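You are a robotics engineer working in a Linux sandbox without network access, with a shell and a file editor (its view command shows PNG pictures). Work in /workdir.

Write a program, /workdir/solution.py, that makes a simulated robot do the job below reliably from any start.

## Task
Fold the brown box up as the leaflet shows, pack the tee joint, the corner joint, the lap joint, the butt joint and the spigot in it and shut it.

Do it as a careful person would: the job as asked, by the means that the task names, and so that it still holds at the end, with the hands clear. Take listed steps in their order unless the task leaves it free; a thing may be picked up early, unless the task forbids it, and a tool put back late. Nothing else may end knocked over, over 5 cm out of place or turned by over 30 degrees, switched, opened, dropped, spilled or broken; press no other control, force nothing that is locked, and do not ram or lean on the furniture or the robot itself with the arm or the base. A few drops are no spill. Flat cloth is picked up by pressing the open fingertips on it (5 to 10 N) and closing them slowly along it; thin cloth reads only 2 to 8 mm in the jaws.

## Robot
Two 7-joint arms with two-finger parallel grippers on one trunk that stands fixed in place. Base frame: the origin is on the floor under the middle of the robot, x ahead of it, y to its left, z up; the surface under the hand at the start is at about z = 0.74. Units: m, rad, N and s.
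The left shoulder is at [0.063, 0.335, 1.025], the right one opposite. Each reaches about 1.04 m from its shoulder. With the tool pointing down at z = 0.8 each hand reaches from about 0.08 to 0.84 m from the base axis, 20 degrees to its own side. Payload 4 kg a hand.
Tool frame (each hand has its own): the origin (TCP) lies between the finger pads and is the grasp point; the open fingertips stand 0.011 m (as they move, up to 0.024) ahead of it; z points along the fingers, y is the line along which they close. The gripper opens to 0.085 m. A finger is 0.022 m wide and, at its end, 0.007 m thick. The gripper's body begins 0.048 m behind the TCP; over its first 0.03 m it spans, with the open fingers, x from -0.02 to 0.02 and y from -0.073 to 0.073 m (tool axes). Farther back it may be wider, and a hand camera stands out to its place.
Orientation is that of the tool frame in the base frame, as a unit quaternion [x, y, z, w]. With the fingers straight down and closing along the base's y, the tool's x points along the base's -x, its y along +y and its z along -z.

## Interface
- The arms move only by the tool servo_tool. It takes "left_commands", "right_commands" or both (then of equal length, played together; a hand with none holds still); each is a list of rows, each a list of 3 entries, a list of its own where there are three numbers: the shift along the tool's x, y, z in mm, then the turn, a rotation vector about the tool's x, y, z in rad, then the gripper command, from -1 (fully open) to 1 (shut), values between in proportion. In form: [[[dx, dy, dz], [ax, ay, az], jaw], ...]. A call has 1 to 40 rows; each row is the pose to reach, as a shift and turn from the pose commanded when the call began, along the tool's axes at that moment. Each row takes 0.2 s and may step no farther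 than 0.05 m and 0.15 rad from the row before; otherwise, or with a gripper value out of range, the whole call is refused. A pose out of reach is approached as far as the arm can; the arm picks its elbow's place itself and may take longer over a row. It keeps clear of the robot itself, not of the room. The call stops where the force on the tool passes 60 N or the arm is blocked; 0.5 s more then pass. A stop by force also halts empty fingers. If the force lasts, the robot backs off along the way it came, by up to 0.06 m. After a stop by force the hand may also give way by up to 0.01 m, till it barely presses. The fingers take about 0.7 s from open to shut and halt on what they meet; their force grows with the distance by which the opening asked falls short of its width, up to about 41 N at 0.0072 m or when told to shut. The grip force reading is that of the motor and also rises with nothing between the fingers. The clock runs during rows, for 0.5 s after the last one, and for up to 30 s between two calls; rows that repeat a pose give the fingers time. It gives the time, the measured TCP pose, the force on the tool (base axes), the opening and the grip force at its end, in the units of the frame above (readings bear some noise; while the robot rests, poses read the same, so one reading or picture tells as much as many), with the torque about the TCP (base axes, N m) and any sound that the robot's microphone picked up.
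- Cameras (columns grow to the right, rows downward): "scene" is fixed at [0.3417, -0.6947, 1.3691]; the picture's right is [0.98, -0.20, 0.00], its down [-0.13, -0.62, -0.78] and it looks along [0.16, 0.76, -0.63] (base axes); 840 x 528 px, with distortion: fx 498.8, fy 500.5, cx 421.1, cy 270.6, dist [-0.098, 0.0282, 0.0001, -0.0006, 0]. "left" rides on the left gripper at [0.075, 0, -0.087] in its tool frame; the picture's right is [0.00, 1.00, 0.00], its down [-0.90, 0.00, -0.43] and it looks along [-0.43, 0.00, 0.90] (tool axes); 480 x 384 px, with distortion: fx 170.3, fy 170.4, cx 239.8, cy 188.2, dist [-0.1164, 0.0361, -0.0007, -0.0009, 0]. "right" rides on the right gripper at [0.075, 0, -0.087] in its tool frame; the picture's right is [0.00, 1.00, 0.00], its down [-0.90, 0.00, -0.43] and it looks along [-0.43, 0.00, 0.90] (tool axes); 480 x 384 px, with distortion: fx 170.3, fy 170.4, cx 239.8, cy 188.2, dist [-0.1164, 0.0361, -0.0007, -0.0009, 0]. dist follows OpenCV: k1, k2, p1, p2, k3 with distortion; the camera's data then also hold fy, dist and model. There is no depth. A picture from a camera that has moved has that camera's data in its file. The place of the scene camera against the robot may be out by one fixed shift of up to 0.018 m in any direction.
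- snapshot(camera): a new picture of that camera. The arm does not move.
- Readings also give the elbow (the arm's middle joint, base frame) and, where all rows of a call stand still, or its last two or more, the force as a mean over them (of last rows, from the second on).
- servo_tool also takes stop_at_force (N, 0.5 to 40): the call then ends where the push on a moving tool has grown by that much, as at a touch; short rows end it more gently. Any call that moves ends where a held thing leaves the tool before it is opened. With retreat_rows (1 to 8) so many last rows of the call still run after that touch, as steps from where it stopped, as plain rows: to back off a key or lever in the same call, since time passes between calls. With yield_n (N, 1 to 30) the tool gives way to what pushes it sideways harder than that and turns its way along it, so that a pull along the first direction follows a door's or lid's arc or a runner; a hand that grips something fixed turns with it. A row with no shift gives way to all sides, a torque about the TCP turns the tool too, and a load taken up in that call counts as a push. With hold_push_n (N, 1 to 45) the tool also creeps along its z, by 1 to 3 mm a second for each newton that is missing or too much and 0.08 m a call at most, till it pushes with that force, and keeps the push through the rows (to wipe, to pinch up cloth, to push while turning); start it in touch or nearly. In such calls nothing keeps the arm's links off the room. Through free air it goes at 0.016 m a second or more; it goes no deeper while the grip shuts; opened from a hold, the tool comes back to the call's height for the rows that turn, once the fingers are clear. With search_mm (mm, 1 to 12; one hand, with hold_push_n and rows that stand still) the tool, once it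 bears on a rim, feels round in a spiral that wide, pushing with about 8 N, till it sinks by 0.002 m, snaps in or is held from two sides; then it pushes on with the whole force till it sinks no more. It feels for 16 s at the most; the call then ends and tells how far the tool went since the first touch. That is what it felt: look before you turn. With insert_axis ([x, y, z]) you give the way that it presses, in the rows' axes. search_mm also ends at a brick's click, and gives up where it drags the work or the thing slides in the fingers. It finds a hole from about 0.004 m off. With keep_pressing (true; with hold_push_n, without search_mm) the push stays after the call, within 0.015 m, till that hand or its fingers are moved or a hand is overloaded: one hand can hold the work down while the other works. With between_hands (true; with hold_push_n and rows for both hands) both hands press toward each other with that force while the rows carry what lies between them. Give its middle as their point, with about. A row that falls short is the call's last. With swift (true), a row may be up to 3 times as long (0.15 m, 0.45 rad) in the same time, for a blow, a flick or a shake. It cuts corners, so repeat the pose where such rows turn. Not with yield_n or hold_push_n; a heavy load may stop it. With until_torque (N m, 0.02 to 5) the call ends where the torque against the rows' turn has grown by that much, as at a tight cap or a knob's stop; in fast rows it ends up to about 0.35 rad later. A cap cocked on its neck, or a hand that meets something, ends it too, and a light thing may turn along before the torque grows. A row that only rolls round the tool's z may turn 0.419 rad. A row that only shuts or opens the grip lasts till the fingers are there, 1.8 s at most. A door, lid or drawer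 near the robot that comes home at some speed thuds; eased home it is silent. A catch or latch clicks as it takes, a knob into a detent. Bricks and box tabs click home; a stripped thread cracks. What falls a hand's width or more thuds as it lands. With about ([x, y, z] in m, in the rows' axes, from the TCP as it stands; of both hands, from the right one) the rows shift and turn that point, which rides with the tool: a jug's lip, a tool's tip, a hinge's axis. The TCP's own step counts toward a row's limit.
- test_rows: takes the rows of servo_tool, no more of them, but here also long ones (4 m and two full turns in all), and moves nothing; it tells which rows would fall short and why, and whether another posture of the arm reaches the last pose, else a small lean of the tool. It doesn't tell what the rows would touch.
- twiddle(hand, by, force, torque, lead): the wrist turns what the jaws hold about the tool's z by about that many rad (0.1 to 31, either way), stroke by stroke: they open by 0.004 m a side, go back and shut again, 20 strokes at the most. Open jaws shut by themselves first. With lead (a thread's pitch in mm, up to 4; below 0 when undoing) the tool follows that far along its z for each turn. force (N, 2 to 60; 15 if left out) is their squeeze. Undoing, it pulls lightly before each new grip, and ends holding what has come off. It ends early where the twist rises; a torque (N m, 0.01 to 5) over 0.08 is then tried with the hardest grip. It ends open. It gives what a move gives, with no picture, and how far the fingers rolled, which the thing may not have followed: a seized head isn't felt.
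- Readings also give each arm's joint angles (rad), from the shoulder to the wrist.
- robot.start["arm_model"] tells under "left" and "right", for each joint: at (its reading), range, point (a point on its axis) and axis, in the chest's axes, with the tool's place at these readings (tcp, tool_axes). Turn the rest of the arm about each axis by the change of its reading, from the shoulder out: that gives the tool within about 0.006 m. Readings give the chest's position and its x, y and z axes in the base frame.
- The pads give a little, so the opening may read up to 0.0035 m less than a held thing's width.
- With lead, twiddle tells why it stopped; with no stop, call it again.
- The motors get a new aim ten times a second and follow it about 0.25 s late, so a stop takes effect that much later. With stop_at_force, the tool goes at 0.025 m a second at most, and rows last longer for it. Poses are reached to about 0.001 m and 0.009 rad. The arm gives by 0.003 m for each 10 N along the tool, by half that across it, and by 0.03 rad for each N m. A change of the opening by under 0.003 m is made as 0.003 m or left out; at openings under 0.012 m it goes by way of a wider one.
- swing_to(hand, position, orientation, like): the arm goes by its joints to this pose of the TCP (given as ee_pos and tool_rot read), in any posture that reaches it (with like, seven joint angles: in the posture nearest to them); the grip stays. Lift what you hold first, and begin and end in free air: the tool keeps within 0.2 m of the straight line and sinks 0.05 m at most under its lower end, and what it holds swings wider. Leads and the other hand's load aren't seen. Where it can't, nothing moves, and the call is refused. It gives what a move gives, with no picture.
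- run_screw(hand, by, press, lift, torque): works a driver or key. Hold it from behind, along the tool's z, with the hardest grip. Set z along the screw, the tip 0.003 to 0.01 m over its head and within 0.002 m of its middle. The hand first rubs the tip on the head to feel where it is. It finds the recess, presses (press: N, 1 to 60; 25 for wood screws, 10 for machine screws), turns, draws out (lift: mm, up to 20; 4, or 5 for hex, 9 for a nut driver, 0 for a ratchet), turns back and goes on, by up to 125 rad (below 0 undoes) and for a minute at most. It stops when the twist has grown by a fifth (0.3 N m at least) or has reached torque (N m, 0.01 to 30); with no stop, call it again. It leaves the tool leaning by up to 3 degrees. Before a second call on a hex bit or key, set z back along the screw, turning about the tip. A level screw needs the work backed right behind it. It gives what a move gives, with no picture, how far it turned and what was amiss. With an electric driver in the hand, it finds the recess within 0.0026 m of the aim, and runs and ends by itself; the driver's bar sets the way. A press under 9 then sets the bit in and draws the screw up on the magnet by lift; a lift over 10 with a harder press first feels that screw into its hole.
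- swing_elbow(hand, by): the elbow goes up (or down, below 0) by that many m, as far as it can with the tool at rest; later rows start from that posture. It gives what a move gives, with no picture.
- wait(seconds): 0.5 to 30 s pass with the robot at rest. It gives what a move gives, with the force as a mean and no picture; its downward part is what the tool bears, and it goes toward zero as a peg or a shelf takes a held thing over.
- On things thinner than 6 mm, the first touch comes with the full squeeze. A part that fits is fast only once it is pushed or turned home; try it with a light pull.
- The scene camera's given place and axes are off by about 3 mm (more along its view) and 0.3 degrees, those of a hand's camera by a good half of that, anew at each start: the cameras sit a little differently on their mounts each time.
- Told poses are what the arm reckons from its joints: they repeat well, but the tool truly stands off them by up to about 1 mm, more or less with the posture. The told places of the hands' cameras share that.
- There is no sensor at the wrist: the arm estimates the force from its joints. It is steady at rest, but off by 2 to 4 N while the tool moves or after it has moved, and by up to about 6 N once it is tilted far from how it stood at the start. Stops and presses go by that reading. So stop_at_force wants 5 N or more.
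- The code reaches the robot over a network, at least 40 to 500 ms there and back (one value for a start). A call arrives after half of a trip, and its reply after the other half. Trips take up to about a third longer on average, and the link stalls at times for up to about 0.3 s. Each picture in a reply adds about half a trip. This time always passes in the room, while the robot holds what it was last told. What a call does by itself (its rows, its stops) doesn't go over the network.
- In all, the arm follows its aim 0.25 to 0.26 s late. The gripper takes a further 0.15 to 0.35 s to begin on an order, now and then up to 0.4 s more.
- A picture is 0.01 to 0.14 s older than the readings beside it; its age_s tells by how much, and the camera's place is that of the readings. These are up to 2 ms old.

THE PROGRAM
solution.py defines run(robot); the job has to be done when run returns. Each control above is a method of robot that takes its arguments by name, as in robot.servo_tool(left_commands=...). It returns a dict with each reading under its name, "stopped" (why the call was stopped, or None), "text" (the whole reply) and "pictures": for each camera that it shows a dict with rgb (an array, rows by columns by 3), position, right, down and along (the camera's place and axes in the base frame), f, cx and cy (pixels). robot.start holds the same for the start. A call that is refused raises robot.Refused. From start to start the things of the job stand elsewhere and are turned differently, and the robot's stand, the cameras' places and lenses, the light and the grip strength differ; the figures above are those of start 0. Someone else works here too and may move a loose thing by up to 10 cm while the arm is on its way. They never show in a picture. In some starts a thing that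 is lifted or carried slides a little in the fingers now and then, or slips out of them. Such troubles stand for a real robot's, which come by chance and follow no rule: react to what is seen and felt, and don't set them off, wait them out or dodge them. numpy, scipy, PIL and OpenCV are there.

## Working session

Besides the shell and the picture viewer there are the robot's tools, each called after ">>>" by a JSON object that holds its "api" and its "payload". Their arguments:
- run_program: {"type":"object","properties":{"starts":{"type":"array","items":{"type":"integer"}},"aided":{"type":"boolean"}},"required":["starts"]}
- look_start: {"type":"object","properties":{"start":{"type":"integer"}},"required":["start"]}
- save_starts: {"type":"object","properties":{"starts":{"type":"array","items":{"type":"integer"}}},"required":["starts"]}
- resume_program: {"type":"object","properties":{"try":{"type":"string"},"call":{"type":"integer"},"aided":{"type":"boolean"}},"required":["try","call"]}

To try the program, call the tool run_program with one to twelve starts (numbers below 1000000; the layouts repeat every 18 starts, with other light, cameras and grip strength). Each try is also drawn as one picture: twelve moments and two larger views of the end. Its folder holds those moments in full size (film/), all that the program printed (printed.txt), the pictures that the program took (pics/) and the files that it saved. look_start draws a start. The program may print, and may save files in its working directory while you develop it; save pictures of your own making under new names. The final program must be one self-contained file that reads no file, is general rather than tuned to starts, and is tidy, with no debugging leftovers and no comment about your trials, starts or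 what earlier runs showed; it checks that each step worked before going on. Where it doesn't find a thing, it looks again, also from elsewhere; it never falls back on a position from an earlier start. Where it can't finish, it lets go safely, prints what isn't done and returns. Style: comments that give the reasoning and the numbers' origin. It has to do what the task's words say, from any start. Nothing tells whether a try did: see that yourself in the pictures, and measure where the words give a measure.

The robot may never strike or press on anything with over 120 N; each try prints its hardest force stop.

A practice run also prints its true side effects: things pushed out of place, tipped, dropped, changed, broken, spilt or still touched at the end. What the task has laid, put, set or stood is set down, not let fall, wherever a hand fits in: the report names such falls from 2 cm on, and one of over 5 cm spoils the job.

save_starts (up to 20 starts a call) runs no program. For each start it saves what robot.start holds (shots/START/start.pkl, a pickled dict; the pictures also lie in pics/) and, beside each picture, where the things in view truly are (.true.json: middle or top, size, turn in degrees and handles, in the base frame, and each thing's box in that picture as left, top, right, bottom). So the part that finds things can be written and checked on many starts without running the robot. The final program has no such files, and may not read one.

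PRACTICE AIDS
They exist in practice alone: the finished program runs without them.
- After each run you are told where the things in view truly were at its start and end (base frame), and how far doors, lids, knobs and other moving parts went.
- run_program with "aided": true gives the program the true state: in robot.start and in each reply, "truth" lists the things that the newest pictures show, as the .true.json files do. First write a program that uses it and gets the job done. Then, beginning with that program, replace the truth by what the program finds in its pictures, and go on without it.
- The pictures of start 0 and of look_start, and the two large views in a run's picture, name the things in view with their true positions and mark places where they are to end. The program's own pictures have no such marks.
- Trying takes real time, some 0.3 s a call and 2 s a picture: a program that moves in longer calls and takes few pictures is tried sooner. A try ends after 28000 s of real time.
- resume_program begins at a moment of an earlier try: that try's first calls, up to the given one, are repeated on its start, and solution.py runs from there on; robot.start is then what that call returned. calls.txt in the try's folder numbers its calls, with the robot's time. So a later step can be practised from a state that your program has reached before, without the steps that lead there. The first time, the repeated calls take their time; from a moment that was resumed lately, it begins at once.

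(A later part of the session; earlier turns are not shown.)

```bash
cd /workdir/dev; cat > lib2.py <<'EOF'
import math, time
import numpy as np, cv2
from scipy.spatial.transform import Rotation as Rot
np.set_printoptions(suppress=True, precision=1, linewidth=200)
SIDE={'right':1,'left':-1}; OTHER={'right':'left','left':'right'}
def sind(a): return math.sin(math.radians(a))
def cosd(a): return math.cos(math.radians(a))
def rotv(v): return Rot.from_rotvec(v).as_matrix()
def rz(deg): return rotv([0,0,math.radians(deg)])
def tip_ahead(w):
    y=37-(85.4-w)/2
    return math.sqrt(57.5**2-y*y)-33.4
def jaw_for(w): return float(np.clip(1-2*w/85,-1,1))
def axes(q): return rotv(np.radians([-q[5],q[4],0]))@rz(q[3])@np.diag([1.,-1,-1])
class Frame:
    def __init__(s,x,y,heading,z=740.):
        s.o=np.array([x,y,z],float); s.heading=heading; s.R=rz(heading-90)
    def world(s,p): return s.o+np.asarray(p,float)@s.R.T
    def local(s,p): return (np.asarray(p,float)-s.o)@s.R
    def pose(s,hand,at,cam=90,lean=(0,0),w=0,touch=(0,0)):
        """touch: offset of the point `at` from the middle of the tips, along box x,y"""
        q=np.array([0,0,0,s.heading-SIDE[hand]*cam,*(s.R[:2,:2]@lean),w],float)
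        tilt=rotv(np.radians([-q[5],q[4],0]))
        q[:3]=s.world(at)-tilt@s.R@[touch[0],touch[1],-tip_ahead(w)]
        return q
class Rig:
    def __init__(s,robot):
        s.r=robot; s.last=robot.start; s.cmd={}; s.shot={}; s.T={}
        if 'left_ee_pos' not in s.last: s.last=robot.wait(seconds=0.5)
        for h in SIDE:
            s.cmd[h]=np.array([0,0,0,SIDE[h]*38,0,0,s.last[h+'_gripper_width']*1000])
            s.cmd[h]=s.meas(h)
            if s.cmd[h][6]<1: s.cmd[h][6]=0
    def meas(s,h):
        R=Rot.from_quat(s.last[h+'_tool_rot']).as_matrix()
        up=-R[:,2]; t=math.degrees(math.acos(min(1,up[2]))); lean=up[:2]*t/max(1e-9,math.hypot(*up[:2]))
        x=rotv(np.radians([-lean[1],lean[0],0])).T@R[:,0]
        yaw=math.degrees(math.atan2(x[1],x[0])); yaw+=360*round((s.cmd[h][3]-yaw)/360)
        return np.array([*(np.array(s.last[h+'_ee_pos'])*1000),yaw,*lean,s.cmd[h][6]])
    def force(s,h): return np.array(s.last[h+'_contact_force'])
    def width(s,h): return s.last[h+'_gripper_width']*1000
    def dense(s,h,way,step):
        q0=s.cmd[h]; out=[]
        for q in way:
            d=q-q0
            n=max(1,math.ceil(np.linalg.norm(d[:3])/step-1e-6),math.ceil(np.linalg.norm(d[3:6])/8.0-1e-6))
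            for k in range(1,n+1): out.append(np.r_[(q0+d*k/n)[:6],q[6]])
            q0=q
        return out
    def go(s,ways,step=45,**kw):
        ways={h:s.dense(h,w,step) for h,w in ways.items()}
        n=max(map(len,ways.values()))
        for w in ways.values(): w+= [w[-1]]*(n-len(w))
        for i in range(0,n,40):
            args={}
            for h,way in ways.items():
                q0=s.cmd[h]; R0=axes(q0)
                args[h+'_commands']=[[(R0.T@(q-q0)[:3]).tolist(),Rot.from_matrix(R0.T@axes(q)).as_rotvec().tolist(),jaw_for(q[6])] for q in way[i:i+40]]
            s.last=s.r.servo_tool(**args,**kw)
            extra={k for k in s.last if k not in KNOWN and not k.startswith('stopped')}
            if extra: print('EXTRA',{k:s.last[k] for k in extra})
            for h,way in ways.items():
                s.cmd[h]=way[i:i+40][-1]
                if s.last['stopped']: s.cmd[h]=s.meas(h)
            if s.last['stopped']:
                print('STOP',s.last['stopped'][:110]); break
        return s.last
    def swing(s,h,q,like):
        s.last=s.r.swing_to(hand=h,position=(q[:3]/1000).tolist(),orientation=Rot.from_matrix(axes(q)).as_quat().tolist(),like=like)
        s.cmd[h]=np.r_[q[:6],s.cmd[h][6]]
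    def wait(s,t): s.last=s.r.wait(seconds=t)
    def snap(s,c):
        s.shot=s.r.snapshot(camera=c); return s.shot['pictures'][c]
    def truth(s,tag='',*cams):
        T={}
        for c in cams or ('scene',):
            s.snap(c); T.update({t['name']:t for t in s.shot.get('truth',[])})
        s.T.update(T); b=T.get('brown box',{})
        print(tag,'t=%.0f'%s.last['time_s'],b.get('centre'),b.get('yaw'),b.get('tilt') or '',' '.join('%s=%.0f'%(''.join(x[0] if x not in('flap','wing','lid') else x for x in n[10:].split()),t['now']) for n,t in T.items() if abs(t.get('now',0))>0.9))
    def tell(s,h,tag='',B=None,j=False):
        d=s.meas(h)-s.cmd[h]; R=B.R if B else np.eye(3)
        print(tag,h[0],'err',d[:3]@R,'F',s.force(h)@R,'w %.1f'%s.width(h),np.array(s.last[h+'_joint angles']) if j else '')
KNOWN={'stopped','text','time_s','truth','pictures','chest position','chest axes'}|{h+k for h in SIDE for k in ('_ee_pos','_tool_rot','_contact_force','_ft_torque','_gripper_width','_grasp_force','_joint angles','_elbow'," joints allow a turn about the tool's z of")}
def up(q,z):
    q=q.copy(); q[2]=max(q[2],740+z); return q
def down(q,d):
    q=q.copy(); q[2]-=d; return q
def jaw(q,w):
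    q=q.copy(); q[6]=w; return q
def travel(g,goals,z=110):
    g.go({h:[up(g.cmd[h],z),up(q,z),q] for h,q in goals.items()})
def holder(B,h,at,lean=18,z=3):
    s=SIDE[h]
    return B.pose(h,(*at,z),90,(s*lean,0),0,(s*11,0))
def home(g):
    for h in SIDE:
        s=SIDE[h]
        g.swing(h,np.array([430,-s*220,1000,s*90,0,0,0.]),[-0.2,0.55,-0.85,1.5,0.42,1.3,0.9])
def pick_place(g,h,p,yaw,to,width=40):
    s=SIDE[h]
    yaw=(yaw+90)%180-90+0
    P=lambda xy,z,w:np.array([*xy,740+z+tip_ahead(width),yaw,0,0,w],float)
    travel(g,{h:P(p,70,70)},z=120); g.snap(h)
    g.go({h:[P(p,15,62),P(p,2,62)]},step=25)
    g.go({h:[P(p,2,0)]}); g.tell(h,'grip')
    g.go({h:[P(p,50,0),P(to,50,0),P(to,10,0),P(to,2,0)]}); g.tell(h,'set')
    g.go({h:[P(to,2,60)]})
    g.go({h:[P(to,100,60)]})
def clamp_move(g,B,B2):
    def Q(F,h,x,z): return F.pose(h,(SIDE[h]*x,0,z),-90,touch=(-SIDE[h]*11,0))
    travel(g,{h:Q(B,h,158,8) for h in SIDE})
    g.go({h:[Q(B,h,158,-1.5),Q(B,h,145.5,-1.5)] for h in SIDE},step=6)
    for h in SIDE: g.tell(h,'clamp',B,True)
    n=int(max(np.linalg.norm(B2.o-B.o)/12,abs(B2.heading-B.heading)/3))+1
    Fs=[Frame(*(B.o+(B2.o-B.o)*k/n)[:2],B.heading+(B2.heading-B.heading)*k/n) for k in range(1,n+1)]
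    g.go({h:[Q(F,h,145.5,-1.5) for F in Fs] for h in SIDE})
    for h in SIDE: g.tell(h,'moved',B2)
    g.go({h:[Q(B2,h,149,-0.5),Q(B2,h,156,1),Q(B2,h,160,100)] for h in SIDE})
def arc(B,h,hinge,u,cam,r,a,d=1.5,z0=1.5,w=0,lean=0,back=11):
    u=np.array(u,float); p=np.array(hinge)+u*(r*cosd(a)+d*sind(a))
    return B.pose(h,(*p,z0+r*sind(a)-d*cosd(a)),cam,u*lean,w,-u*back)
def side(g,B,h,top=165):
    s=SIDE[h]; o=OTHER[h]
    hold=holder(B,o,(-s*20,0))
    A=lambda r,a: arc(B,h,(s*101.6,0),(s,0),90,r,a)
    travel(g,{o:down(hold,-8),h:down(A(56,0),-6)})
    g.go({o:[down(hold,14)]*2,h:[down(A(54,0),1.5),down(A(36,0),1)]},step=6); g.tell(h,'push',B); g.tell(o,'hold',B,True)
    g.go({h:[A(36,a) for a in range(0,31,6)]}); g.tell(h,30,B)
    g.go({h:[A(39,a) for a in range(40,top,10)]+[A(40,top)]}); g.tell(h,top,B)
    g.truth('bent',o)
    g.go({h:[A(41,a) for a in range(top,79,-15)]+[A(44,65),A(70,65)]})
    g.truth('rest',o)
def ear(g,B,h,e,top=160):
    s=SIDE[h]
    def E(a,r=40,d=14,z=24):
        x=s*(104+ (-r*sind(a)+d*cosd(a))); y=e*(68.2+r*cosd(a)+d*sind(a))
        return B.pose(h,(x,y,z),90)
    travel(g,{h:E(0,d=30)},z=90)
    g.go({h:[E(a) for a in range(0,top+1,16)]},step=20); g.tell(h,'ear',B)
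    g.truth('bent',h)
    g.go({h:[E(top-20),E(top-40,z=30),E(top-60,z=45),E(top-60,z=70)]})
EOF
cat > e6.py <<'EOF'
def run(robot):
    t0=time.time()
    g=Rig(robot); B=Frame(466,1,14.2)
    T={t['name']:t for t in robot.start['truth']}
    home(g)
    for h in SIDE: g.tell(h,'home',None,True)
    for h,n,to in (('right','spigot',(560,-330)),('left','corner joint',(600,330))):
        pick_place(g,h,np.array(T[n]['centre'][:2])*1000,T[n]['yaw'],to)
    B2=Frame(450,0,0)
    clamp_move(g,B,B2); B=B2
    g.truth('placed')
    g.go({h:[B.pose(h,(SIDE[h]*170,0,130),90)] for h in SIDE})
    for h in SIDE: g.tell(h,'turned',None,True)
    for h in SIDE: side(g,B,h)
    for h in ('left','right'):
        if h=='right':
            hold=holder(B,'left',(-20,0))
            travel(g,{'left':down(hold,-8),'right':B.pose('right',(150,-110,90))}); g.go({'left':[down(hold,7)]},step=5)
        for e in (-1,1): ear(g,B,h,e)
    g.go({h:[up(g.cmd[h],120),B.pose(h,(SIDE[h]*120,0,150))] for h in SIDE})
    g.truth('end','scene','left','right')
    print(time.time()-t0)
EOF
cat lib2.py e6.py > ../solution.py
```

```text
(no output)
```

>>> {"api": "run_program", "payload": {"starts": [0], "aided": true}}

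```text
start 0: the program ran to its end; ended at 110 s after 58 calls; force stops 0; side effects: none; picture: runs/013_start0/film.png
truly, at the start (base frame, m): brown box middle [0.466, 0.001, 0.741], turned -76.0 degrees; tee joint middle [0.466, 0.426, 0.75], turned 27.0 degrees; brown box inside top [0.468, 0.001, 0.743], turned -76.0 degrees; corner joint middle [0.557, 0.215, 0.75], turned -56.0 degrees; lap joint middle [0.472, 0.324, 0.748], turned 4.0 degrees; butt joint middle [0.445, -0.354, 0.747], turned -83.0 degrees; spigot middle [0.453, -0.209, 0.75], turned -157.0 degrees; brown box right side middle [0.497, -0.121, 0.741], turned to 0.0 degrees (shut 90.0, open 0.0); brown box right back ear middle [0.589, -0.097, 0.741], turned to 0.0 degrees (shut 90.0, open 0.0); brown box right front ear middle [0.402, -0.145, 0.741], turned to -0.0 degrees (shut 90.0, open 0.0); brown box back wall middle [0.559, 0.024, 0.741], turned to -0.0 degrees (shut 90.0, open 0.0); brown box right lid wing middle [0.678, -0.064, 0.741], turned to 0.0 degrees (shut 90.0, open 0.0); brown box front wall middle [0.373, -0.023, 0.741], turned to -0.0 degrees (shut 90.0, open 0.0); brown box wall top middle [0.347, -0.029, 0.741], turned to -0.0 degrees (shut 90.0, open 0.0); brown box lid middle [0.647, 0.046, 0.741], turned to -0.0 degrees (shut 90.0, open 0.0); brown box inner wall middle [0.321, -0.036, 0.741], turned to -0.0 degrees (shut 90.0, open 0.0)
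truly, at the end (base frame, m): brown box middle [0.45, 0.0, 0.741], turned -90.0 degrees; tee joint middle [0.466, 0.426, 0.75], turned 27.0 degrees; brown box inside top [0.452, 0.0, 0.743], turned -90.0 degrees; corner joint middle [0.6, 0.33, 0.75], turned -56.0 degrees; lap joint middle [0.472, 0.324, 0.748], turned 4.0 degrees; butt joint middle [0.445, -0.354, 0.747], turned -83.0 degrees; spigot middle [0.56, -0.33, 0.75], turned -157.0 degrees; brown box left side middle [0.449, 0.126, 0.744], turned to 6.7 degrees (shut 90.0, open 0.0); brown box right side middle [0.45, -0.125, 0.744], turned to 4.9 degrees (shut 90.0, open 0.0); brown box left back ear middle [0.545, 0.126, 0.744], turned to 0.2 degrees (shut 90.0, open 0.0); brown box right back ear middle [0.545, -0.125, 0.744], turned to 0.1 degrees (shut 90.0, open 0.0); brown box left front ear middle [0.352, 0.125, 0.744], turned to 0.1 degrees (shut 90.0, open 0.0); brown box right front ear middle [0.353, -0.126, 0.744], turned to 0.1 degrees (shut 90.0, open 0.0); brown box back wall middle [0.546, 0.0, 0.742], turned to 0.0 degrees (shut 90.0, open 0.0); brown box front wall middle [0.354, 0.0, 0.742], turned to 0.0 degrees (shut 90.0, open 0.0); brown box wall top middle [0.327, 0.0, 0.742], turned to 0.0 degrees (shut 90.0, open 0.0)
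truly, parts that move: brown box right side turns from 90 (shut) to 0 (open) degrees: 0 at the start, -0.1 to 21.9 on the way, 4.9 at the end; brown box right back ear turns from 90 (shut) to 0 (open) degrees: 0 at the start, 0 to 0.1 on the way, 0.1 at the end; brown box right front ear turns from 90 (shut) to 0 (open) degrees: -0 at the start, -0 to 0.1 on the way, 0.1 at the end; brown box back wall turns from 90 (shut) to 0 (open) degrees: -0 at the start, -0.1 to 0.1 on the way, 0 at the end; brown box right lid wing turns from 90 (shut) to 0 (open) degrees: 0 at the start, 0 to 0 on the way, 0 at the end; brown box front wall turns from 90 (shut) to 0 (open) degrees: -0 at the start, -0 to -0 on the way, 0 at the end; brown box wall top turns from 90 (shut) to 0 (open) degrees: -0 at the start, -0 to -0 on the way, 0 at the end; brown box lid turns from 90 (shut) to 0 (open) degrees: -0 at the start, -0.1 to -0 on the way, -0 at the end
home r err [-0.2 -0.3  0. ] F [ 2.4 -0.7 -1.5] w 85.2 [-0.4  0.4 -0.9  1.7  0.3  1.2  1. ]
home l err [-0.1 -0.2 -0.4] F [-0.7  0.9  0.2] w 85.2 [-0.4  0.4 -0.9  1.7  0.3  1.2  1. ]
EXTRA {'right_mean force': [0.6, 0.57, 1.55], 'left_mean force': [-3.12, 0.21, 1.14]}
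grip r err [-0.4 -0.3  0.4] F [0.8 0.4 1.6] w 38.1 
set r err [-0.1 -1.   0.4] F [ 1.3  0.8 -0.5] w 38.1 
EXTRA {'right_mean force': [1.12, 0.74, 0.22], 'left_mean force': [-2.59, 0.04, 1.34]}
EXTRA {'right_mean force': [2.16, 0.04, -0.18], 'left_mean force': [-1.19, 0.03, 1.03]}
grip l err [ 0.1 -0.2  0.3] F [-1.4 -0.1  0.5] w 32.1 
set l err [-0.1  0.   0.3] F [-0.1  0.1  1.5] w 32.1 
EXTRA {'right_mean force': [2.19, -0.12, 0.03], 'left_mean force': [0.05, 0.08, 1.38]}
clamp r err [3.2 0.2 0.8] F [4.3 0.4 3.5] w 0.0 [-0.   0.9 -0.7  1.7  0.8  0.8  0.8]
clamp l err [-4.3  0.8  1.7] F [-8.5  1.4  7.3] w 0.0 [ 0.1  0.8 -0.5  2.   0.7  0.6  0.3]
moved r err [3.6 0.7 1. ] F [6.9 2.2 2.7] w 0.0 
moved l err [-4.  -1.5  1.7] F [-5.4 -4.5  6.5] w 0.0 
placed t=46 [0.449, 0.0, 0.742] -90.0  
turned r err [ 0.2  0.1 -0. ] F [ 2.4  1.3 -0.3] w 0.0 [ 0.4  0.4  0.   1.8 -0.   0.9 -1.9]
turned l err [0.1 0.  0.8] F [-0.4 -0.4  0. ] w 0.0 [ 0.4  0.4  0.1  1.8 -0.   0.9 -1.9]
push r err [11.5  0.1  0.5] F [17.1  1.9  5.5] w 0.0 
hold l err [-0.1  0.  13.1] F [-6.1 -6.8 28.8] w 0.0 [ 0.4  0.8 -0.2  1.9 -0.3  0.4 -1.8]
30 r err [12.1  0.1 -0.8] F [18.1  2.4  2.5] w 0.0 
165 r err [ 0.2 -0.5 -0.1] F [0.2 2.  0.9] w 0.0 
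bent t=61 [0.449, 0.0, 0.741] -90.0  rs=5
rest t=64 [0.449, 0.0, 0.741] -90.0  rs=5
push l err [-11.5  -0.3   1.2] F [-18.3  -1.4   5.3] w 0.0 
hold r err [-0.6  0.6 12.6] F [ 4.9 -4.1 26.2] w 0.0 [ 0.4  0.8 -0.2  1.9 -0.3  0.4 -1.8]
30 l err [-12.   -0.4  -0.9] F [-18.9  -1.4   1. ] w 0.0 
165 l err [ 0.2 -0.2  0.4] F [ 0.1 -0.4 -0.2] w 0.0 
bent t=74 [0.449, 0.0, 0.741] -90.0  ls=7 rs=5
rest t=76 [0.449, 0.0, 0.741] -90.0  ls=7 rs=5
ear l err [-0.3  0.1 -0.2] F [ 1.3 -1.1 -0.4] w 0.0 
bent t=82 [0.45, 0.0, 0.741] -90.0  ls=7 rs=5
ear l err [ 0.7 -0.5  0.2] F [-0.2 -1.6  0.1] w 0.0 
bent t=89 [0.45, 0.0, 0.741] -90.0  ls=7 rs=5
ear r err [0.  0.  0.8] F [-1.4  2.4 -1.2] w 0.0 
bent t=100 [0.45, 0.0, 0.741] -90.0  rs=5 ls=7
ear r err [ 0.  -0.2  0.4] F [-0.2  0.1  0.1] w 0.0 
bent t=106 [0.45, 0.0, 0.741] -90.0  rs=5 ls=7
end t=110 [0.45, 0.0, 0.741] -90.0  ls=7 rs=5
241.31859302520752
```

```bash
cd /workdir/dev; sed -n 15,30p ../runs/013_start0/calls.txt | cut -c1-150; sed -i "s/extra={k for k in s.last if k not in KNOWN and not k.startswith('stopped')}/extra={k for k in s.last if k not in KNOWN and not k.startswith('stopped') and 'mean' not in k}/" lib2.py
```

```text
15 36.7 s servo_tool
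16 37.9 s servo_tool
17 41.4 s servo_tool
18 43.0 s servo_tool
19 44.6 s servo_tool
20 46.2 s servo_tool
21 46.4 s snapshot
22 51.7 s servo_tool
23 53.9 s servo_tool
24 55.7 s servo_tool
25 57.5 s servo_tool
26 61.0 s servo_tool
27 61.1 s snapshot
28 64.1 s servo_tool
29 64.3 s snapshot
30 66.8 s servo_tool
```

```bash
cd /workdir/dev; cat > e7.py <<'EOF'
def run(robot):
    g=Rig(robot); B=Frame(449.5,0,0)
    for h,r,da in (('right',36,4),('left',39,4)):
        s=SIDE[h]; o=OTHER[h]
        hold=holder(B,o,(-s*20,0))
        A=lambda r,a: arc(B,h,(s*101.6,0),(s,0),90,r,a)
        travel(g,{o:down(hold,-8),h:down(A(56,0),-6)})
        g.go({o:[down(hold,14)]*2,h:[down(A(54,0),-1.5)]},step=6); F0=g.force(h)@B.R
        g.go({h:[down(A(54,0),1.5),down(A(r,0),1)]},step=6)
        for a in range(0,50,da):
            g.go({h:[A(r,a)]})
            m=g.meas(h); p=B.local(m[:3]+axes(m)@[-11,0,tip_ahead(0)])-[s*101.6,0,1.5]
            F=g.force(h)@B.R-F0
            g.snap(o); T={t['name']:t for t in g.shot['truth']}; now=T['brown box %s side'%h]['now']
            x=abs(p[0])
            print(a,'now',now,'along %.1f across %.1f'%(x*cosd(now)+p[2]*sind(now),p[2]*cosd(now)-x*sind(now)),'F',F,'lean',m[4:6])
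            if abs(F[0])<3: break
EOF
cat lib2.py e7.py > ../solution.py
```

```text
(no output)
```

>>> {"api": "resume_program", "payload": {"try": "013_start0", "call": 22, "aided": true}}

```text
start 0: the program ran to its end; ended at 83 s after 46 calls; force stops 0; side effects: sample box is still touched; picture: runs/014_start0/film.png
truly, at the start (base frame, m): brown box middle [0.466, 0.001, 0.741], turned -76.0 degrees; tee joint middle [0.466, 0.426, 0.75], turned 27.0 degrees; brown box inside top [0.468, 0.001, 0.743], turned -76.0 degrees; corner joint middle [0.557, 0.215, 0.75], turned -56.0 degrees; lap joint middle [0.472, 0.324, 0.748], turned 4.0 degrees; butt joint middle [0.445, -0.354, 0.747], turned -83.0 degrees; spigot middle [0.453, -0.209, 0.75], turned -157.0 degrees; brown box right side middle [0.497, -0.121, 0.741], turned to 0.0 degrees (shut 90.0, open 0.0); brown box right back ear middle [0.589, -0.097, 0.741], turned to 0.0 degrees (shut 90.0, open 0.0); brown box right front ear middle [0.402, -0.145, 0.741], turned to -0.0 degrees (shut 90.0, open 0.0); brown box back wall middle [0.559, 0.024, 0.741], turned to -0.0 degrees (shut 90.0, open 0.0); brown box right lid wing middle [0.678, -0.064, 0.741], turned to 0.0 degrees (shut 90.0, open 0.0); brown box front wall middle [0.373, -0.023, 0.741], turned to -0.0 degrees (shut 90.0, open 0.0); brown box wall top middle [0.347, -0.029, 0.741], turned to -0.0 degrees (shut 90.0, open 0.0); brown box lid middle [0.647, 0.046, 0.741], turned to -0.0 degrees (shut 90.0, open 0.0); brown box inner wall middle [0.321, -0.036, 0.741], turned to -0.0 degrees (shut 90.0, open 0.0)
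truly, at the end (base frame, m): brown box middle [0.449, 0.001, 0.741], turned -90.0 degrees; brown box inside top [0.451, 0.001, 0.743], turned -90.0 degrees; corner joint middle [0.6, 0.33, 0.75], turned -56.0 degrees; butt joint middle [0.445, -0.354, 0.747], turned -83.0 degrees; spigot middle [0.56, -0.33, 0.75], turned -157.0 degrees; brown box left side middle [0.449, 0.126, 0.741], turned to 0.0 degrees (shut 90.0, open 0.0); brown box front wall middle [0.354, 0.0, 0.742], turned to 0.0 degrees (shut 90.0, open 0.0); brown box back wall middle [0.545, 0.001, 0.741], turned to 0.1 degrees (shut 90.0, open 0.0); brown box left back ear middle [0.544, 0.126, 0.742], turned to 0.2 degrees (shut 90.0, open 0.0); brown box left front ear middle [0.352, 0.126, 0.742], turned to 0.1 degrees (shut 90.0, open 0.0); brown box right side middle [0.45, -0.124, 0.748], turned to 16.0 degrees (shut 90.0, open 0.0); brown box wall top middle [0.326, 0.0, 0.742], turned to 0.0 degrees (shut 90.0, open 0.0); brown box right back ear middle [0.545, -0.124, 0.748], turned to 0.1 degrees (shut 90.0, open 0.0); brown box right front ear middle [0.352, -0.124, 0.748], turned to 0.1 degrees (shut 90.0, open 0.0); brown box inner wall middle [0.299, 0.0, 0.742], turned to -0.0 degrees (shut 90.0, open 0.0); brown box lid middle [0.636, 0.001, 0.742], turned to -0.0 degrees (shut 90.0, open 0.0)
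truly, parts that move: brown box right side turns from 90 (shut) to 0 (open) degrees: 0 at the start, -0.1 to 38.1 on the way, 16 at the end; brown box right back ear turns from 90 (shut) to 0 (open) degrees: 0 at the start, 0 to 0.1 on the way, 0.1 at the end; brown box right front ear turns from 90 (shut) to 0 (open) degrees: -0 at the start, -0 to 0.1 on the way, 0.1 at the end; brown box back wall turns from 90 (shut) to 0 (open) degrees: -0 at the start, -0.1 to 0.1 on the way, 0.1 at the end; brown box right lid wing turns from 90 (shut) to 0 (open) degrees: 0 at the start, 0 to 0 on the way, -0 at the end; brown box front wall turns from 90 (shut) to 0 (open) degrees: -0 at the start, -0 to -0 on the way, 0 at the end; brown box wall top turns from 90 (shut) to 0 (open) degrees: -0 at the start, -0 to -0 on the way, 0 at the end; brown box lid turns from 90 (shut) to 0 (open) degrees: -0 at the start, -0 to -0 on the way, -0 at the end
0 now 0.0 along 47.9 across -2.2 F [17.5 -1.7  2.7] lean [0.6 1.5]
4 now 1.5 along 48.0 across -2.3 F [17.2 -0.7 -0.3] lean [0.6 1.5]
8 now 4.7 along 47.8 across -2.1 F [16.8 -0.5 -0.6] lean [0.5 1.6]
12 now 6.9 along 47.6 across -2.4 F [16.8 -0.2 -0.5] lean [0.5 1.6]
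16 now 9.8 along 47.4 across -2.2 F [16.4  0.3 -0.9] lean [0.7 1.6]
20 now 12.9 along 47.1 across -2.2 F [16.7  0.5 -1.6] lean [0.5 1.6]
24 now 16.6 along 47.2 across -2.2 F [17.   0.1 -1. ] lean [0.6 1.4]
28 now 19.0 along 47.1 across -1.6 F [18.   0.8  0.6] lean [0.4 1.4]
32 now 22.6 along 46.8 across -1.4 F [18.1 -0.4  2.2] lean [0.6 1.4]
36 now 26.2 along 47.0 across -1.2 F [18.3 -0.3  2.4] lean [0.6 1.4]
40 now 30.7 along 46.8 across -1.0 F [19.1 -0.5  5.2] lean [0.4 1.4]
44 now 34.0 along 46.5 across -0.9 F [20.1 -1.   7.2] lean [0.4 1.4]
48 now 38.1 along 46.4 across -1.1 F [19.2 -2.2  8.4] lean [0.5 1.3]
0 now 0.0 along 48.8 across -1.6 F [-16.4  -2.3   6. ] lean [ 0.5 -0.8]
4 now 0.8 along 48.4 across -1.5 F [-15.6   0.    0.5] lean [ 0.5 -1. ]
8 now 3.8 along 48.6 across -1.7 F [-14.9   0.4  -0.8] lean [ 0.6 -0.9]
12 now 6.8 along 48.2 across -1.7 F [-15.3   0.4  -2.4] lean [ 0.6 -0.9]
16 now 9.8 along 48.2 across -1.9 F [-16.3   0.6  -1.9] lean [ 0.5 -1. ]
20 now 13.4 along 48.0 across -1.6 F [-14.6   1.4  -3. ] lean [ 0.5 -1. ]
24 now 0.0 along 36.1 across 14.0 F [ 1.3 -0.7  0. ] lean [ 0.2 -0.1]
```

```bash
cd /workdir/dev; cat > e7.py <<'EOF'
def run(robot):
    g=Rig(robot); B=Frame(449.5,0,0)
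    for h,cam,w,lean,back in (('right',0,40,6,-20),('left',90,0,0,11)):
        s=SIDE[h]; o=OTHER[h]
        hold=holder(B,o,(-s*20,0))
        P=lambda x,z: B.pose(h,(s*(101.6+x),0,z),cam,(s*lean,0),w,(-s*back,0))
        travel(g,{o:down(hold,-8),h:P(56,8)})
        g.go({o:[down(hold,14)]*2,h:[P(54,3)]},step=6)
        for inter in (3,5,7):
            g.go({h:[P(54,2),P(53,-2.5),P(48-inter,-2.5),P(48-inter,-1)]},step=4)
            out=[]
            for z in np.arange(0,26,1.5):
                x=math.sqrt(48**2-z*z)-inter
                g.go({h:[P(x,z)]})
                e=(g.meas(h)-P(x,z))[:3]@B.R
                out.append('%.1f:%.1f/%.1f'%(z+e[2],s*e[0],s*(g.force(h)@B.R)[0]))
                if s*e[0]<inter*0.3: break
            print(h,inter,' '.join(out))
            g.go({h:[P(54,z)]})
            g.truth('',o)
EOF
cat lib2.py e7.py > ../solution.py
```

```text
(no output)
```

>>> {"api": "resume_program", "payload": {"try": "013_start0", "call": 22, "aided": true}}

```text
start 0: the program ran to its end; ended at 128 s after 77 calls; force stops 0; side effects: sample box is still touched; picture: runs/015_start0/film.png
truly, at the start (base frame, m): brown box middle [0.466, 0.001, 0.741], turned -76.0 degrees; tee joint middle [0.466, 0.426, 0.75], turned 27.0 degrees; brown box inside top [0.468, 0.001, 0.743], turned -76.0 degrees; corner joint middle [0.557, 0.215, 0.75], turned -56.0 degrees; lap joint middle [0.472, 0.324, 0.748], turned 4.0 degrees; butt joint middle [0.445, -0.354, 0.747], turned -83.0 degrees; spigot middle [0.453, -0.209, 0.75], turned -157.0 degrees; brown box right side middle [0.497, -0.121, 0.741], turned to 0.0 degrees (shut 90.0, open 0.0); brown box right back ear middle [0.589, -0.097, 0.741], turned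 to 0.0 degrees (shut 90.0, open 0.0); brown box right front ear middle [0.402, -0.145, 0.741], turned to -0.0 degrees (shut 90.0, open 0.0); brown box back wall middle [0.559, 0.024, 0.741], turned to -0.0 degrees (shut 90.0, open 0.0); brown box right lid wing middle [0.678, -0.064, 0.741], turned to 0.0 degrees (shut 90.0, open 0.0); brown box front wall middle [0.373, -0.023, 0.741], turned to -0.0 degrees (shut 90.0, open 0.0); brown box wall top middle [0.347, -0.029, 0.741], turned to -0.0 degrees (shut 90.0, open 0.0); brown box lid middle [0.647, 0.046, 0.741], turned to -0.0 degrees (shut 90.0, open 0.0); brown box inner wall middle [0.321, -0.036, 0.741], turned to -0.0 degrees (shut 90.0, open 0.0)
truly, at the end (base frame, m): brown box middle [0.45, 0.0, 0.741], turned -90.0 degrees; brown box inside top [0.452, 0.0, 0.743], turned -90.0 degrees; corner joint middle [0.6, 0.33, 0.75], turned -56.0 degrees; butt joint middle [0.445, -0.354, 0.747], turned -83.0 degrees; spigot middle [0.56, -0.33, 0.75], turned -157.0 degrees; brown box left side middle [0.449, 0.125, 0.745], turned to 9.4 degrees (shut 90.0, open 0.0); brown box front wall middle [0.354, 0.0, 0.742], turned to 0.0 degrees (shut 90.0, open 0.0); brown box back wall middle [0.546, 0.0, 0.741], turned to 0.1 degrees (shut 90.0, open 0.0); brown box right side middle [0.45, -0.126, 0.741], turned to 0.1 degrees (shut 90.0, open 0.0); brown box left back ear middle [0.545, 0.125, 0.745], turned to 0.2 degrees (shut 90.0, open 0.0); brown box left front ear middle [0.352, 0.125, 0.745], turned to 0.1 degrees (shut 90.0, open 0.0); brown box wall top middle [0.327, 0.0, 0.742], turned to -0.0 degrees (shut 90.0, open 0.0); brown box right back ear middle [0.545, -0.125, 0.742], turned to 0.1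 degrees (shut 90.0, open 0.0); brown box right front ear middle [0.353, -0.126, 0.742], turned to 0.1 degrees (shut 90.0, open 0.0); brown box inner wall middle [0.3, -0.001, 0.742], turned to -0.0 degrees (shut 90.0, open 0.0); brown box lid middle [0.636, 0.001, 0.742], turned to -0.1 degrees (shut 90.0, open 0.0)
truly, parts that move: brown box right side turns from 90 (shut) to 0 (open) degrees: 0 at the start, -0.1 to 14.5 on the way, 0.1 at the end; brown box right back ear turns from 90 (shut) to 0 (open) degrees: 0 at the start, 0 to 0.1 on the way, 0.1 at the end; brown box right front ear turns from 90 (shut) to 0 (open) degrees: -0 at the start, -0 to 0.1 on the way, 0.1 at the end; brown box back wall turns from 90 (shut) to 0 (open) degrees: -0 at the start, -0.1 to 0.1 on the way, 0.1 at the end; brown box right lid wing turns from 90 (shut) to 0 (open) degrees: 0 at the start, 0 to 0 on the way, 0 at the end; brown box front wall turns from 90 (shut) to 0 (open) degrees: -0 at the start, -0 to -0 on the way, 0 at the end; brown box wall top turns from 90 (shut) to 0 (open) degrees: -0 at the start, -0 to -0 on the way, -0 at the end; brown box lid turns from 90 (shut) to 0 (open) degrees: -0 at the start, -0.1 to -0 on the way, -0.1 at the end
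right 3 -0.2:2.4/4.5 0.3:2.3/4.7 2.0:2.4/4.6 3.4:2.3/4.7 4.6:2.4/3.7 6.8:0.2/0.5
 t=65 [0.449, 0.0, 0.741] -90.0  
right 5 -0.4:4.2/4.2 -0.1:4.1/5.3 1.9:4.0/4.9 2.9:4.0/4.6 4.9:3.7/4.7 5.5:4.0/4.4 7.5:4.3/5.2 9.2:3.6/1.8 12.2:0.6/-0.2
 t=76 [0.449, 0.0, 0.741] -90.0  
right 7 -0.3:5.9/8.5 1.0:5.9/8.3 1.8:5.8/7.7 3.1:5.9/7.2 4.9:5.9/6.9 5.7:5.9/7.0 7.4:5.8/7.9 8.6:5.6/7.5 9.9:6.2/7.5 12.1:6.0/7.5 15.4:0.4/-0.5
 t=88 [0.449, 0.0, 0.741] -90.0  
left 3 -0.3:2.5/5.7 0.5:2.8/5.1 2.0:2.7/4.5 3.2:2.6/5.0 5.5:0.7/-0.3
 t=101 [0.45, 0.0, 0.741] -90.0  ls=1
left 5 -0.0:4.6/9.7 0.4:4.5/9.3 1.7:4.5/7.8 2.6:4.8/7.1 4.0:5.0/6.1 7.3:0.8/0.9
 t=109 [0.45, 0.0, 0.741] -90.0  
left 7 0.2:6.6/10.2 0.4:6.5/9.8 1.3:6.7/9.5 2.3:6.6/8.2 4.1:6.6/9.7 5.1:6.7/8.9 7.1:6.8/8.6 8.8:6.9/9.2 9.3:7.1/9.4 11.1:7.1/10.3 12.7:7.3/10.9 13.9:7.4/11.2 15.5:7.4/11.7 17.3:7.4/12.1 19.0:7.3/12.7 20.3:7.6/11.8 22.8:7.3/12.0 24.6:7.3/11.1
 t=128 [0.45, 0.0, 0.741] -90.0  ls=9
```

```bash
cd /workdir/dev; cat > e7.py <<'EOF'
def run(robot):
    g=Rig(robot); B=Frame(449.5,0,0)
    for h in ('left','right'):
        s=SIDE[h]; o=OTHER[h]
        hold=holder(B,o,(-s*20,0))
        first=True
        for yaw in (0,12,0,12,35):
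            back=11*cosd(yaw)+7*sind(yaw)
            P=lambda x,z: B.pose(h,(s*(101.6+x),0,z),90-yaw,(0,0),0,(-s*back,0))
            if first:
                travel(g,{o:down(hold,-8),h:P(56,8)})
                g.go({o:[down(hold,14)]*2,h:[P(54,3)]},step=6); first=False
            out=[]; inter=9
            for k in range(2):
                Z=lambda z:P(math.sqrt(48**2-z*z)-inter,z)
                g.go({h:[P(54,6),P(54,2),P(53,-2),P(48-inter,-2),P(48-inter,-1)]},step=5)
                for n in range(3):
                    g.go({h:[Z(z) for z in (2,5,8,11,11,8,5,2,5,8,11,11,8,5)]})
                    e=(g.meas(h)-g.cmd[h])[:3]@B.R
                    out.append('%.1f'%(s*e[0]))
                    if s*e[0]<3: break
                out.append('|')
            print(h,yaw,' '.join(out))
EOF
cat lib2.py e7.py > ../solution.py
```

```text
(no output)
```

>>> {"api": "resume_program", "payload": {"try": "013_start0", "call": 22, "aided": false}}

```text
start 0: the program ran to its end; ended at 289 s after 76 calls; force stops 0; side effects: sample box is still touched; picture: runs/016_start0/film.png
truly, at the start (base frame, m): brown box middle [0.466, 0.001, 0.741], turned -76.0 degrees; tee joint middle [0.466, 0.426, 0.75], turned 27.0 degrees; brown box inside top [0.468, 0.001, 0.743], turned -76.0 degrees; corner joint middle [0.557, 0.215, 0.75], turned -56.0 degrees; lap joint middle [0.472, 0.324, 0.748], turned 4.0 degrees; butt joint middle [0.445, -0.354, 0.747], turned -83.0 degrees; spigot middle [0.453, -0.209, 0.75], turned -157.0 degrees; brown box right side middle [0.497, -0.121, 0.741], turned to 0.0 degrees (shut 90.0, open 0.0); brown box right back ear middle [0.589, -0.097, 0.741], turned to 0.0 degrees (shut 90.0, open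 0.0); brown box right front ear middle [0.402, -0.145, 0.741], turned to -0.0 degrees (shut 90.0, open 0.0); brown box back wall middle [0.559, 0.024, 0.741], turned to -0.0 degrees (shut 90.0, open 0.0); brown box right lid wing middle [0.678, -0.064, 0.741], turned to 0.0 degrees (shut 90.0, open 0.0); brown box front wall middle [0.373, -0.023, 0.741], turned to -0.0 degrees (shut 90.0, open 0.0); brown box wall top middle [0.347, -0.029, 0.741], turned to -0.0 degrees (shut 90.0, open 0.0); brown box lid middle [0.647, 0.046, 0.741], turned to -0.0 degrees (shut 90.0, open 0.0); brown box inner wall middle [0.321, -0.036, 0.741], turned to -0.0 degrees (shut 90.0, open 0.0)
truly, at the end (base frame, m): brown box middle [0.451, 0.001, 0.741], turned -90.0 degrees; tee joint middle [0.466, 0.426, 0.75], turned 27.0 degrees; brown box inside top [0.453, 0.001, 0.743], turned -90.0 degrees; corner joint middle [0.6, 0.33, 0.75], turned -56.0 degrees; butt joint middle [0.445, -0.354, 0.747], turned -83.0 degrees; spigot middle [0.56, -0.33, 0.75], turned -157.0 degrees; brown box right side middle [0.451, -0.125, 0.742], turned to 0.1 degrees (shut 90.0, open 0.0); brown box front wall middle [0.355, 0.0, 0.742], turned to 0.0 degrees (shut 90.0, open 0.0); brown box back wall middle [0.547, 0.001, 0.741], turned to 0.1 degrees (shut 90.0, open 0.0); brown box right front ear middle [0.354, -0.125, 0.742], turned to 0.0 degrees (shut 90.0, open 0.0); brown box right back ear middle [0.547, -0.125, 0.742], turned to 0.1 degrees (shut 90.0, open 0.0); brown box left side middle [0.451, 0.126, 0.742], turned to 0.1 degrees (shut 90.0, open 0.0); brown box wall top middle [0.328, 0.0, 0.742], turned to -0.0 degrees (shut 90.0, open 0.0); brown box left back ear middle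 [0.546, 0.126, 0.742], turned to 0.2 degrees (shut 90.0, open 0.0); brown box left front ear middle [0.353, 0.126, 0.742], turned to 0.1 degrees (shut 90.0, open 0.0); brown box inner wall middle [0.301, 0.0, 0.742], turned to -0.0 degrees (shut 90.0, open 0.0)
truly, parts that move: brown box right side turns from 90 (shut) to 0 (open) degrees: 0 at the start, -0.1 to 6.3 on the way, 0.1 at the end; brown box right back ear turns from 90 (shut) to 0 (open) degrees: 0 at the start, 0 to 0.1 on the way, 0.1 at the end; brown box right front ear turns from 90 (shut) to 0 (open) degrees: -0 at the start, -0 to 0.1 on the way, 0 at the end; brown box back wall turns from 90 (shut) to 0 (open) degrees: -0 at the start, -0.1 to 0.1 on the way, 0.1 at the end; brown box right lid wing turns from 90 (shut) to 0 (open) degrees: 0 at the start, 0 to 0 on the way, 0 at the end; brown box front wall turns from 90 (shut) to 0 (open) degrees: -0 at the start, -0 to -0 on the way, 0 at the end; brown box wall top turns from 90 (shut) to 0 (open) degrees: -0 at the start, -0 to -0 on the way, -0 at the end; brown box lid turns from 90 (shut) to 0 (open) degrees: -0 at the start, -0 to -0 on the way, -0 at the end
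left 0 8.5 8.4 8.3 | 8.3 8.3 8.2 |
left 12 7.3 7.2 7.3 | 7.2 7.2 7.2 |
left 0 8.2 8.1 8.1 | 7.8 7.8 7.8 |
left 12 6.7 6.7 6.7 | 6.6 6.6 6.6 |
left 35 0.6 | 0.2 |
right 0 9.5 9.4 9.3 | 9.1 9.1 9.0 |
right 12 8.0 8.0 7.9 | 7.7 7.6 7.6 |
right 0 8.7 8.6 8.5 | 8.5 8.3 8.3 |
right 12 7.2 7.3 7.1 | 7.2 7.2 7.2 |
right 35 0.2 | 0.1 |
```

```bash
cd /workdir/dev; python3 - <<'EOF'
s=open('lib2.py').read()
a=s.index("    def go(s,ways"); b=s.index("    def swing(")
s=s[:a]+'''    def go(s,ways,step=45,**kw):
        ways={h:s.dense(h,w,step) for h,w in ways.items()}
        n=max(map(len,ways.values()))
        for w in ways.values(): w+= [w[-1]]*(n-len(w))
        i=0
        while i<n:
            args={}
            for h,way in ways.items():
                q0=s.cmd[h]; R0=axes(q0)
                args[h+'_commands']=[[(R0.T@(q-q0)[:3]).tolist(),Rot.from_matrix(R0.T@axes(q)).as_rotvec().tolist(),jaw_for(q[6])] for q in way[i:i+40]]
            s.last=s.r.servo_tool(**args,**kw)
            extra={k for k in s.last if k not in KNOWN and not k.startswith('stopped') and 'mean' not in k}
            if extra: print('EXTRA',{k:s.last[k] for k in extra})
            for h,way in ways.items():
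                s.cmd[h]=way[i:i+40][-1]
                if s.last['stopped']: s.cmd[h]=s.meas(h)
            if s.last['stopped']:
                print('STOP',s.last['stopped'][:80])
                if 'held thing' in s.last['stopped']:
                    k=i+int(s.last['stopped'].split()[3])
                    if k<n: return s.go({h:w[k:] for h,w in ways.items()},50,**kw)
                break
            i+=40
        return s.last
'''+s[b:]
a=s.index("def arc(B"); b=s.index("def ear(")
s=s[:a]+'''class Panel:
    def __init__(s,B,h,hinge,u,L,cam,w=40,lean=8):
        s.B,s.h,s.hinge,s.u,s.L,s.cam,s.w,s.lean=B,h,np.array(hinge,float),np.array(u,float),L,cam,w,lean
    def at(s,x,z,shift=(0,0)):
        return s.B.pose(s.h,(*(s.hinge+s.u*x+shift),z),s.cam,s.u*s.lean,s.w,s.u*s.w/2)
    def arc(s,r,a,shift=(0,0)):
        return s.at(r*cosd(a)+1.5*sind(a),1.5+r*sind(a)-1.5*cosd(a),shift)
def lift(g,P,hold,inter=15,zmax=24,press=17,z=110):
    h=P.h; o=OTHER[h]; L=P.L
    travel(g,{o:down(hold,-8),h:P.at(L+8,8)},z)
    g.go({o:[down(hold,press)]*2,h:[P.at(L+7,3),P.at(L+6,-1.5),P.at(L-inter,-1.5)]},step=6); g.tell(h,'push',P.B)
    g.go({h:[P.at(math.sqrt(L*L-z*z)-inter,z) for z in np.arange(0.5,zmax+1,2.4)]}); g.tell(h,'lifted',P.B); g.tell(o,'hold',P.B)
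def retake(P,zmax=24,inter=9):
    L=P.L
    return [P.at(L-8,zmax-4),P.at(L+2,zmax-8),P.at(L+3,1.5),P.at(L-inter/2,1.5),P.at(L-inter,1.5)]
def side(g,B,h,top=165):
    s=SIDE[h]; o=OTHER[h]
    P=Panel(B,h,(s*101.6,0),(s,0),48,0)
    lift(g,P,holder(B,o,(-s*50,0)))
    g.go({h:retake(P)+[P.arc(39,a) for a in range(7,50,7)]}); g.tell(h,49,B)
    g.go({h:[P.arc(39,a) for a in range(60,top,11)]+[P.arc(39,top)]}); g.tell(h,top,B)
    g.truth('bent',h)
    g.go({h:[P.arc(40,a) for a in range(top,79,-15)]+[P.arc(42,65),P.arc(70,65)]})
    g.truth('rest',h)
'''+s[b:]
open('lib2.py','w').write(s)
EOF
cat > e8.py <<'EOF'
def run(robot):
    g=Rig(robot); B=Frame(449.5,0,0)
    for h in SIDE: side(g,B,h)
    for h in ('left','right'):
        if h=='right':
            hold=holder(B,'left',(-20,0))
            travel(g,{'left':down(hold,-8),'right':B.pose('right',(150,-110,90))}); g.go({'left':[down(hold,7)]},step=5)
        for e in (-1,1): ear(g,B,h,e)
    g.go({h:[up(g.cmd[h],120),B.pose(h,(SIDE[h]*120,0,150))] for h in SIDE})
    g.truth('end','scene','left','right')
EOF
cat lib2.py e8.py > ../solution.py
```

```text
(no output)
```

>>> {"api": "resume_program", "payload": {"try": "013_start0", "call": 22, "aided": true}}

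```text
start 0: the program ran to its end; ended at 122 s after 38 calls; force stops 0; side effects: none; picture: runs/017_start0/film.png
truly, at the start (base frame, m): brown box middle [0.466, 0.001, 0.741], turned -76.0 degrees; tee joint middle [0.466, 0.426, 0.75], turned 27.0 degrees; brown box inside top [0.468, 0.001, 0.743], turned -76.0 degrees; corner joint middle [0.557, 0.215, 0.75], turned -56.0 degrees; lap joint middle [0.472, 0.324, 0.748], turned 4.0 degrees; butt joint middle [0.445, -0.354, 0.747], turned -83.0 degrees; spigot middle [0.453, -0.209, 0.75], turned -157.0 degrees; brown box right side middle [0.497, -0.121, 0.741], turned to 0.0 degrees (shut 90.0, open 0.0); brown box right back ear middle [0.589, -0.097, 0.741], turned to 0.0 degrees (shut 90.0, open 0.0); brown box right front ear middle [0.402, -0.145, 0.741], turned to -0.0 degrees (shut 90.0, open 0.0); brown box back wall middle [0.559, 0.024, 0.741], turned to -0.0 degrees (shut 90.0, open 0.0); brown box right lid wing middle [0.678, -0.064, 0.741], turned to 0.0 degrees (shut 90.0, open 0.0); brown box front wall middle [0.373, -0.023, 0.741], turned to -0.0 degrees (shut 90.0, open 0.0); brown box wall top middle [0.347, -0.029, 0.741], turned to -0.0 degrees (shut 90.0, open 0.0); brown box lid middle [0.647, 0.046, 0.741], turned to -0.0 degrees (shut 90.0, open 0.0); brown box inner wall middle [0.321, -0.036, 0.741], turned to -0.0 degrees (shut 90.0, open 0.0)
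truly, at the end (base frame, m): brown box middle [0.457, 0.008, 0.741], turned -93.0 degrees; tee joint middle [0.466, 0.426, 0.75], turned 27.0 degrees; brown box inside top [0.459, 0.008, 0.743], turned -93.0 degrees; corner joint middle [0.6, 0.33, 0.75], turned -56.0 degrees; lap joint middle [0.472, 0.324, 0.748], turned 4.0 degrees; butt joint middle [0.445, -0.354, 0.747], turned -83.0 degrees; spigot middle [0.56, -0.33, 0.75], turned -157.0 degrees; brown box left side middle [0.462, 0.118, 0.764], turned to 69.3 degrees (shut 90.0, open 0.0); brown box right side middle [0.452, -0.102, 0.764], turned to 69.0 degrees (shut 90.0, open 0.0); brown box left front ear middle [0.387, 0.094, 0.774], turned to 78.6 degrees (shut 90.0, open 0.0); brown box right back ear middle [0.523, -0.08, 0.774], turned to 86.7 degrees (shut 90.0, open 0.0); brown box left back ear middle [0.534, 0.089, 0.773], turned to 79.5 degrees (shut 90.0, open 0.0); brown box right front ear middle [0.355, -0.102, 0.762], turned to -8.6 degrees (shut 90.0, open 0.0); brown box front wall middle [0.361, 0.012, 0.742], turned to 0.0 degrees (shut 90.0, open 0.0); brown box back wall middle [0.553, 0.003, 0.741], turned to 0.0 degrees (shut 90.0, open 0.0); brown box wall top middle [0.334, 0.013, 0.742], turned to 0.2 degrees (shut 90.0, open 0.0)
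truly, parts that move: brown box right side turns from 90 (shut) to 0 (open) degrees: 0 at the start, -0.1 to 147.2 on the way, 69 at the end; brown box right back ear turns from 90 (shut) to 0 (open) degrees: 0 at the start, -26.8 to 162.3 on the way, 86.7 at the end; brown box right front ear turns from 90 (shut) to 0 (open) degrees: -0 at the start, -26.9 to 0.1 on the way, -8.6 at the end; brown box back wall turns from 90 (shut) to 0 (open) degrees: -0 at the start, -0.4 to 0.2 on the way, 0 at the end; brown box right lid wing turns from 90 (shut) to 0 (open) degrees: 0 at the start, 0 to 0 on the way, 0 at the end; brown box front wall turns from 90 (shut) to 0 (open) degrees: -0 at the start, -0 to 0.5 on the way, 0 at the end; brown box wall top turns from 90 (shut) to 0 (open) degrees: -0 at the start, -0 to 0.2 on the way, 0.2 at the end; brown box lid turns from 90 (shut) to 0 (open) degrees: -0 at the start, -0.1 to -0 on the way, 0 at the end
push r err [12.1  0.5  0.6] F [17.8  1.1  6.8] w 42.3 
lifted r err [11.1  0.3  0. ] F [16.8  1.5  6.5] w 42.0 
hold l err [-0.2 -1.7 16.2] F [-5.6 -8.3 37.5] w 0.0 
49 r err [ 3.4 -0.1 -0.9] F [ 5.3  1.3 -0.6] w 40.5 
165 r err [ 3.2 -0.3  9.6] F [ 6.8 -3.3 20.8] w 41.1 
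bent t=67 [0.449, 0.0, 0.741] -90.0  rs=147 rbe=-27 rfe=-27
rest t=69 [0.449, 0.0, 0.741] -90.0  rs=76 rbe=-16 rfe=-16
push l err [-12.7  -0.4   1.3] F [-18.2  -1.2   6.1] w 42.3 
lifted l err [-11.8  -0.3   0.1] F [-17.7   1.5   4.5] w 42.0 
hold r err [ 0.4  0.2 15.5] F [ 5.2 -5.6 34.6] w 0.0 
49 l err [-3.6 -0.7 -0.9] F [-7.9  1.   0.2] w 40.8 
165 l err [-3.9 -0.8  9.9] F [-7.2 -5.1 23.2] w 41.1 
bent t=84 [0.449, 0.0, 0.741] -90.0  ls=146 rs=76 lbe=-25 lfe=-25 rbe=-16 rfe=-16
rest t=87 [0.45, 0.0, 0.741] -90.0  rs=76 ls=76 lbe=-14 rbe=-16 lfe=-14 rfe=-16
ear l err [-0.2 -0.4 -0.4] F [1.6 0.5 1. ] w 0.0 
bent t=94 [0.45, 0.0, 0.741] -90.0  lfe=154 ls=71 rs=76 rbe=-16 rfe=-16 lbe=-14
ear l err [-0.2 -0.4 -0.1] F [ 0.6  0.7 -0.9] w 0.0 
bent t=100 [0.45, 0.0, 0.741] -90.0  lbe=153 ls=70 rs=76 lfe=79 rbe=-16 rfe=-16
ear r err [ 0.8 -0.7 -0.2] F [ 1.4 -0.7  1.6] w 0.0 
bent t=109 [0.457, 0.008, 0.741] -93.0  rs=140 rfe=-16 ls=69 lfe=79 lbe=80 rbe=-17
ear r err [ 0.2 -0.6 -0.5] F [-0.3  0.7  0.7] w 0.0 
bent t=117 [0.457, 0.008, 0.741] -93.0  rbe=162 rs=69 ls=69 lfe=79 lbe=80 rfe=-9
end t=121 [0.457, 0.008, 0.741] -93.0  ls=69 rs=69 lfe=79 rbe=87 lbe=80 rfe=-9
```

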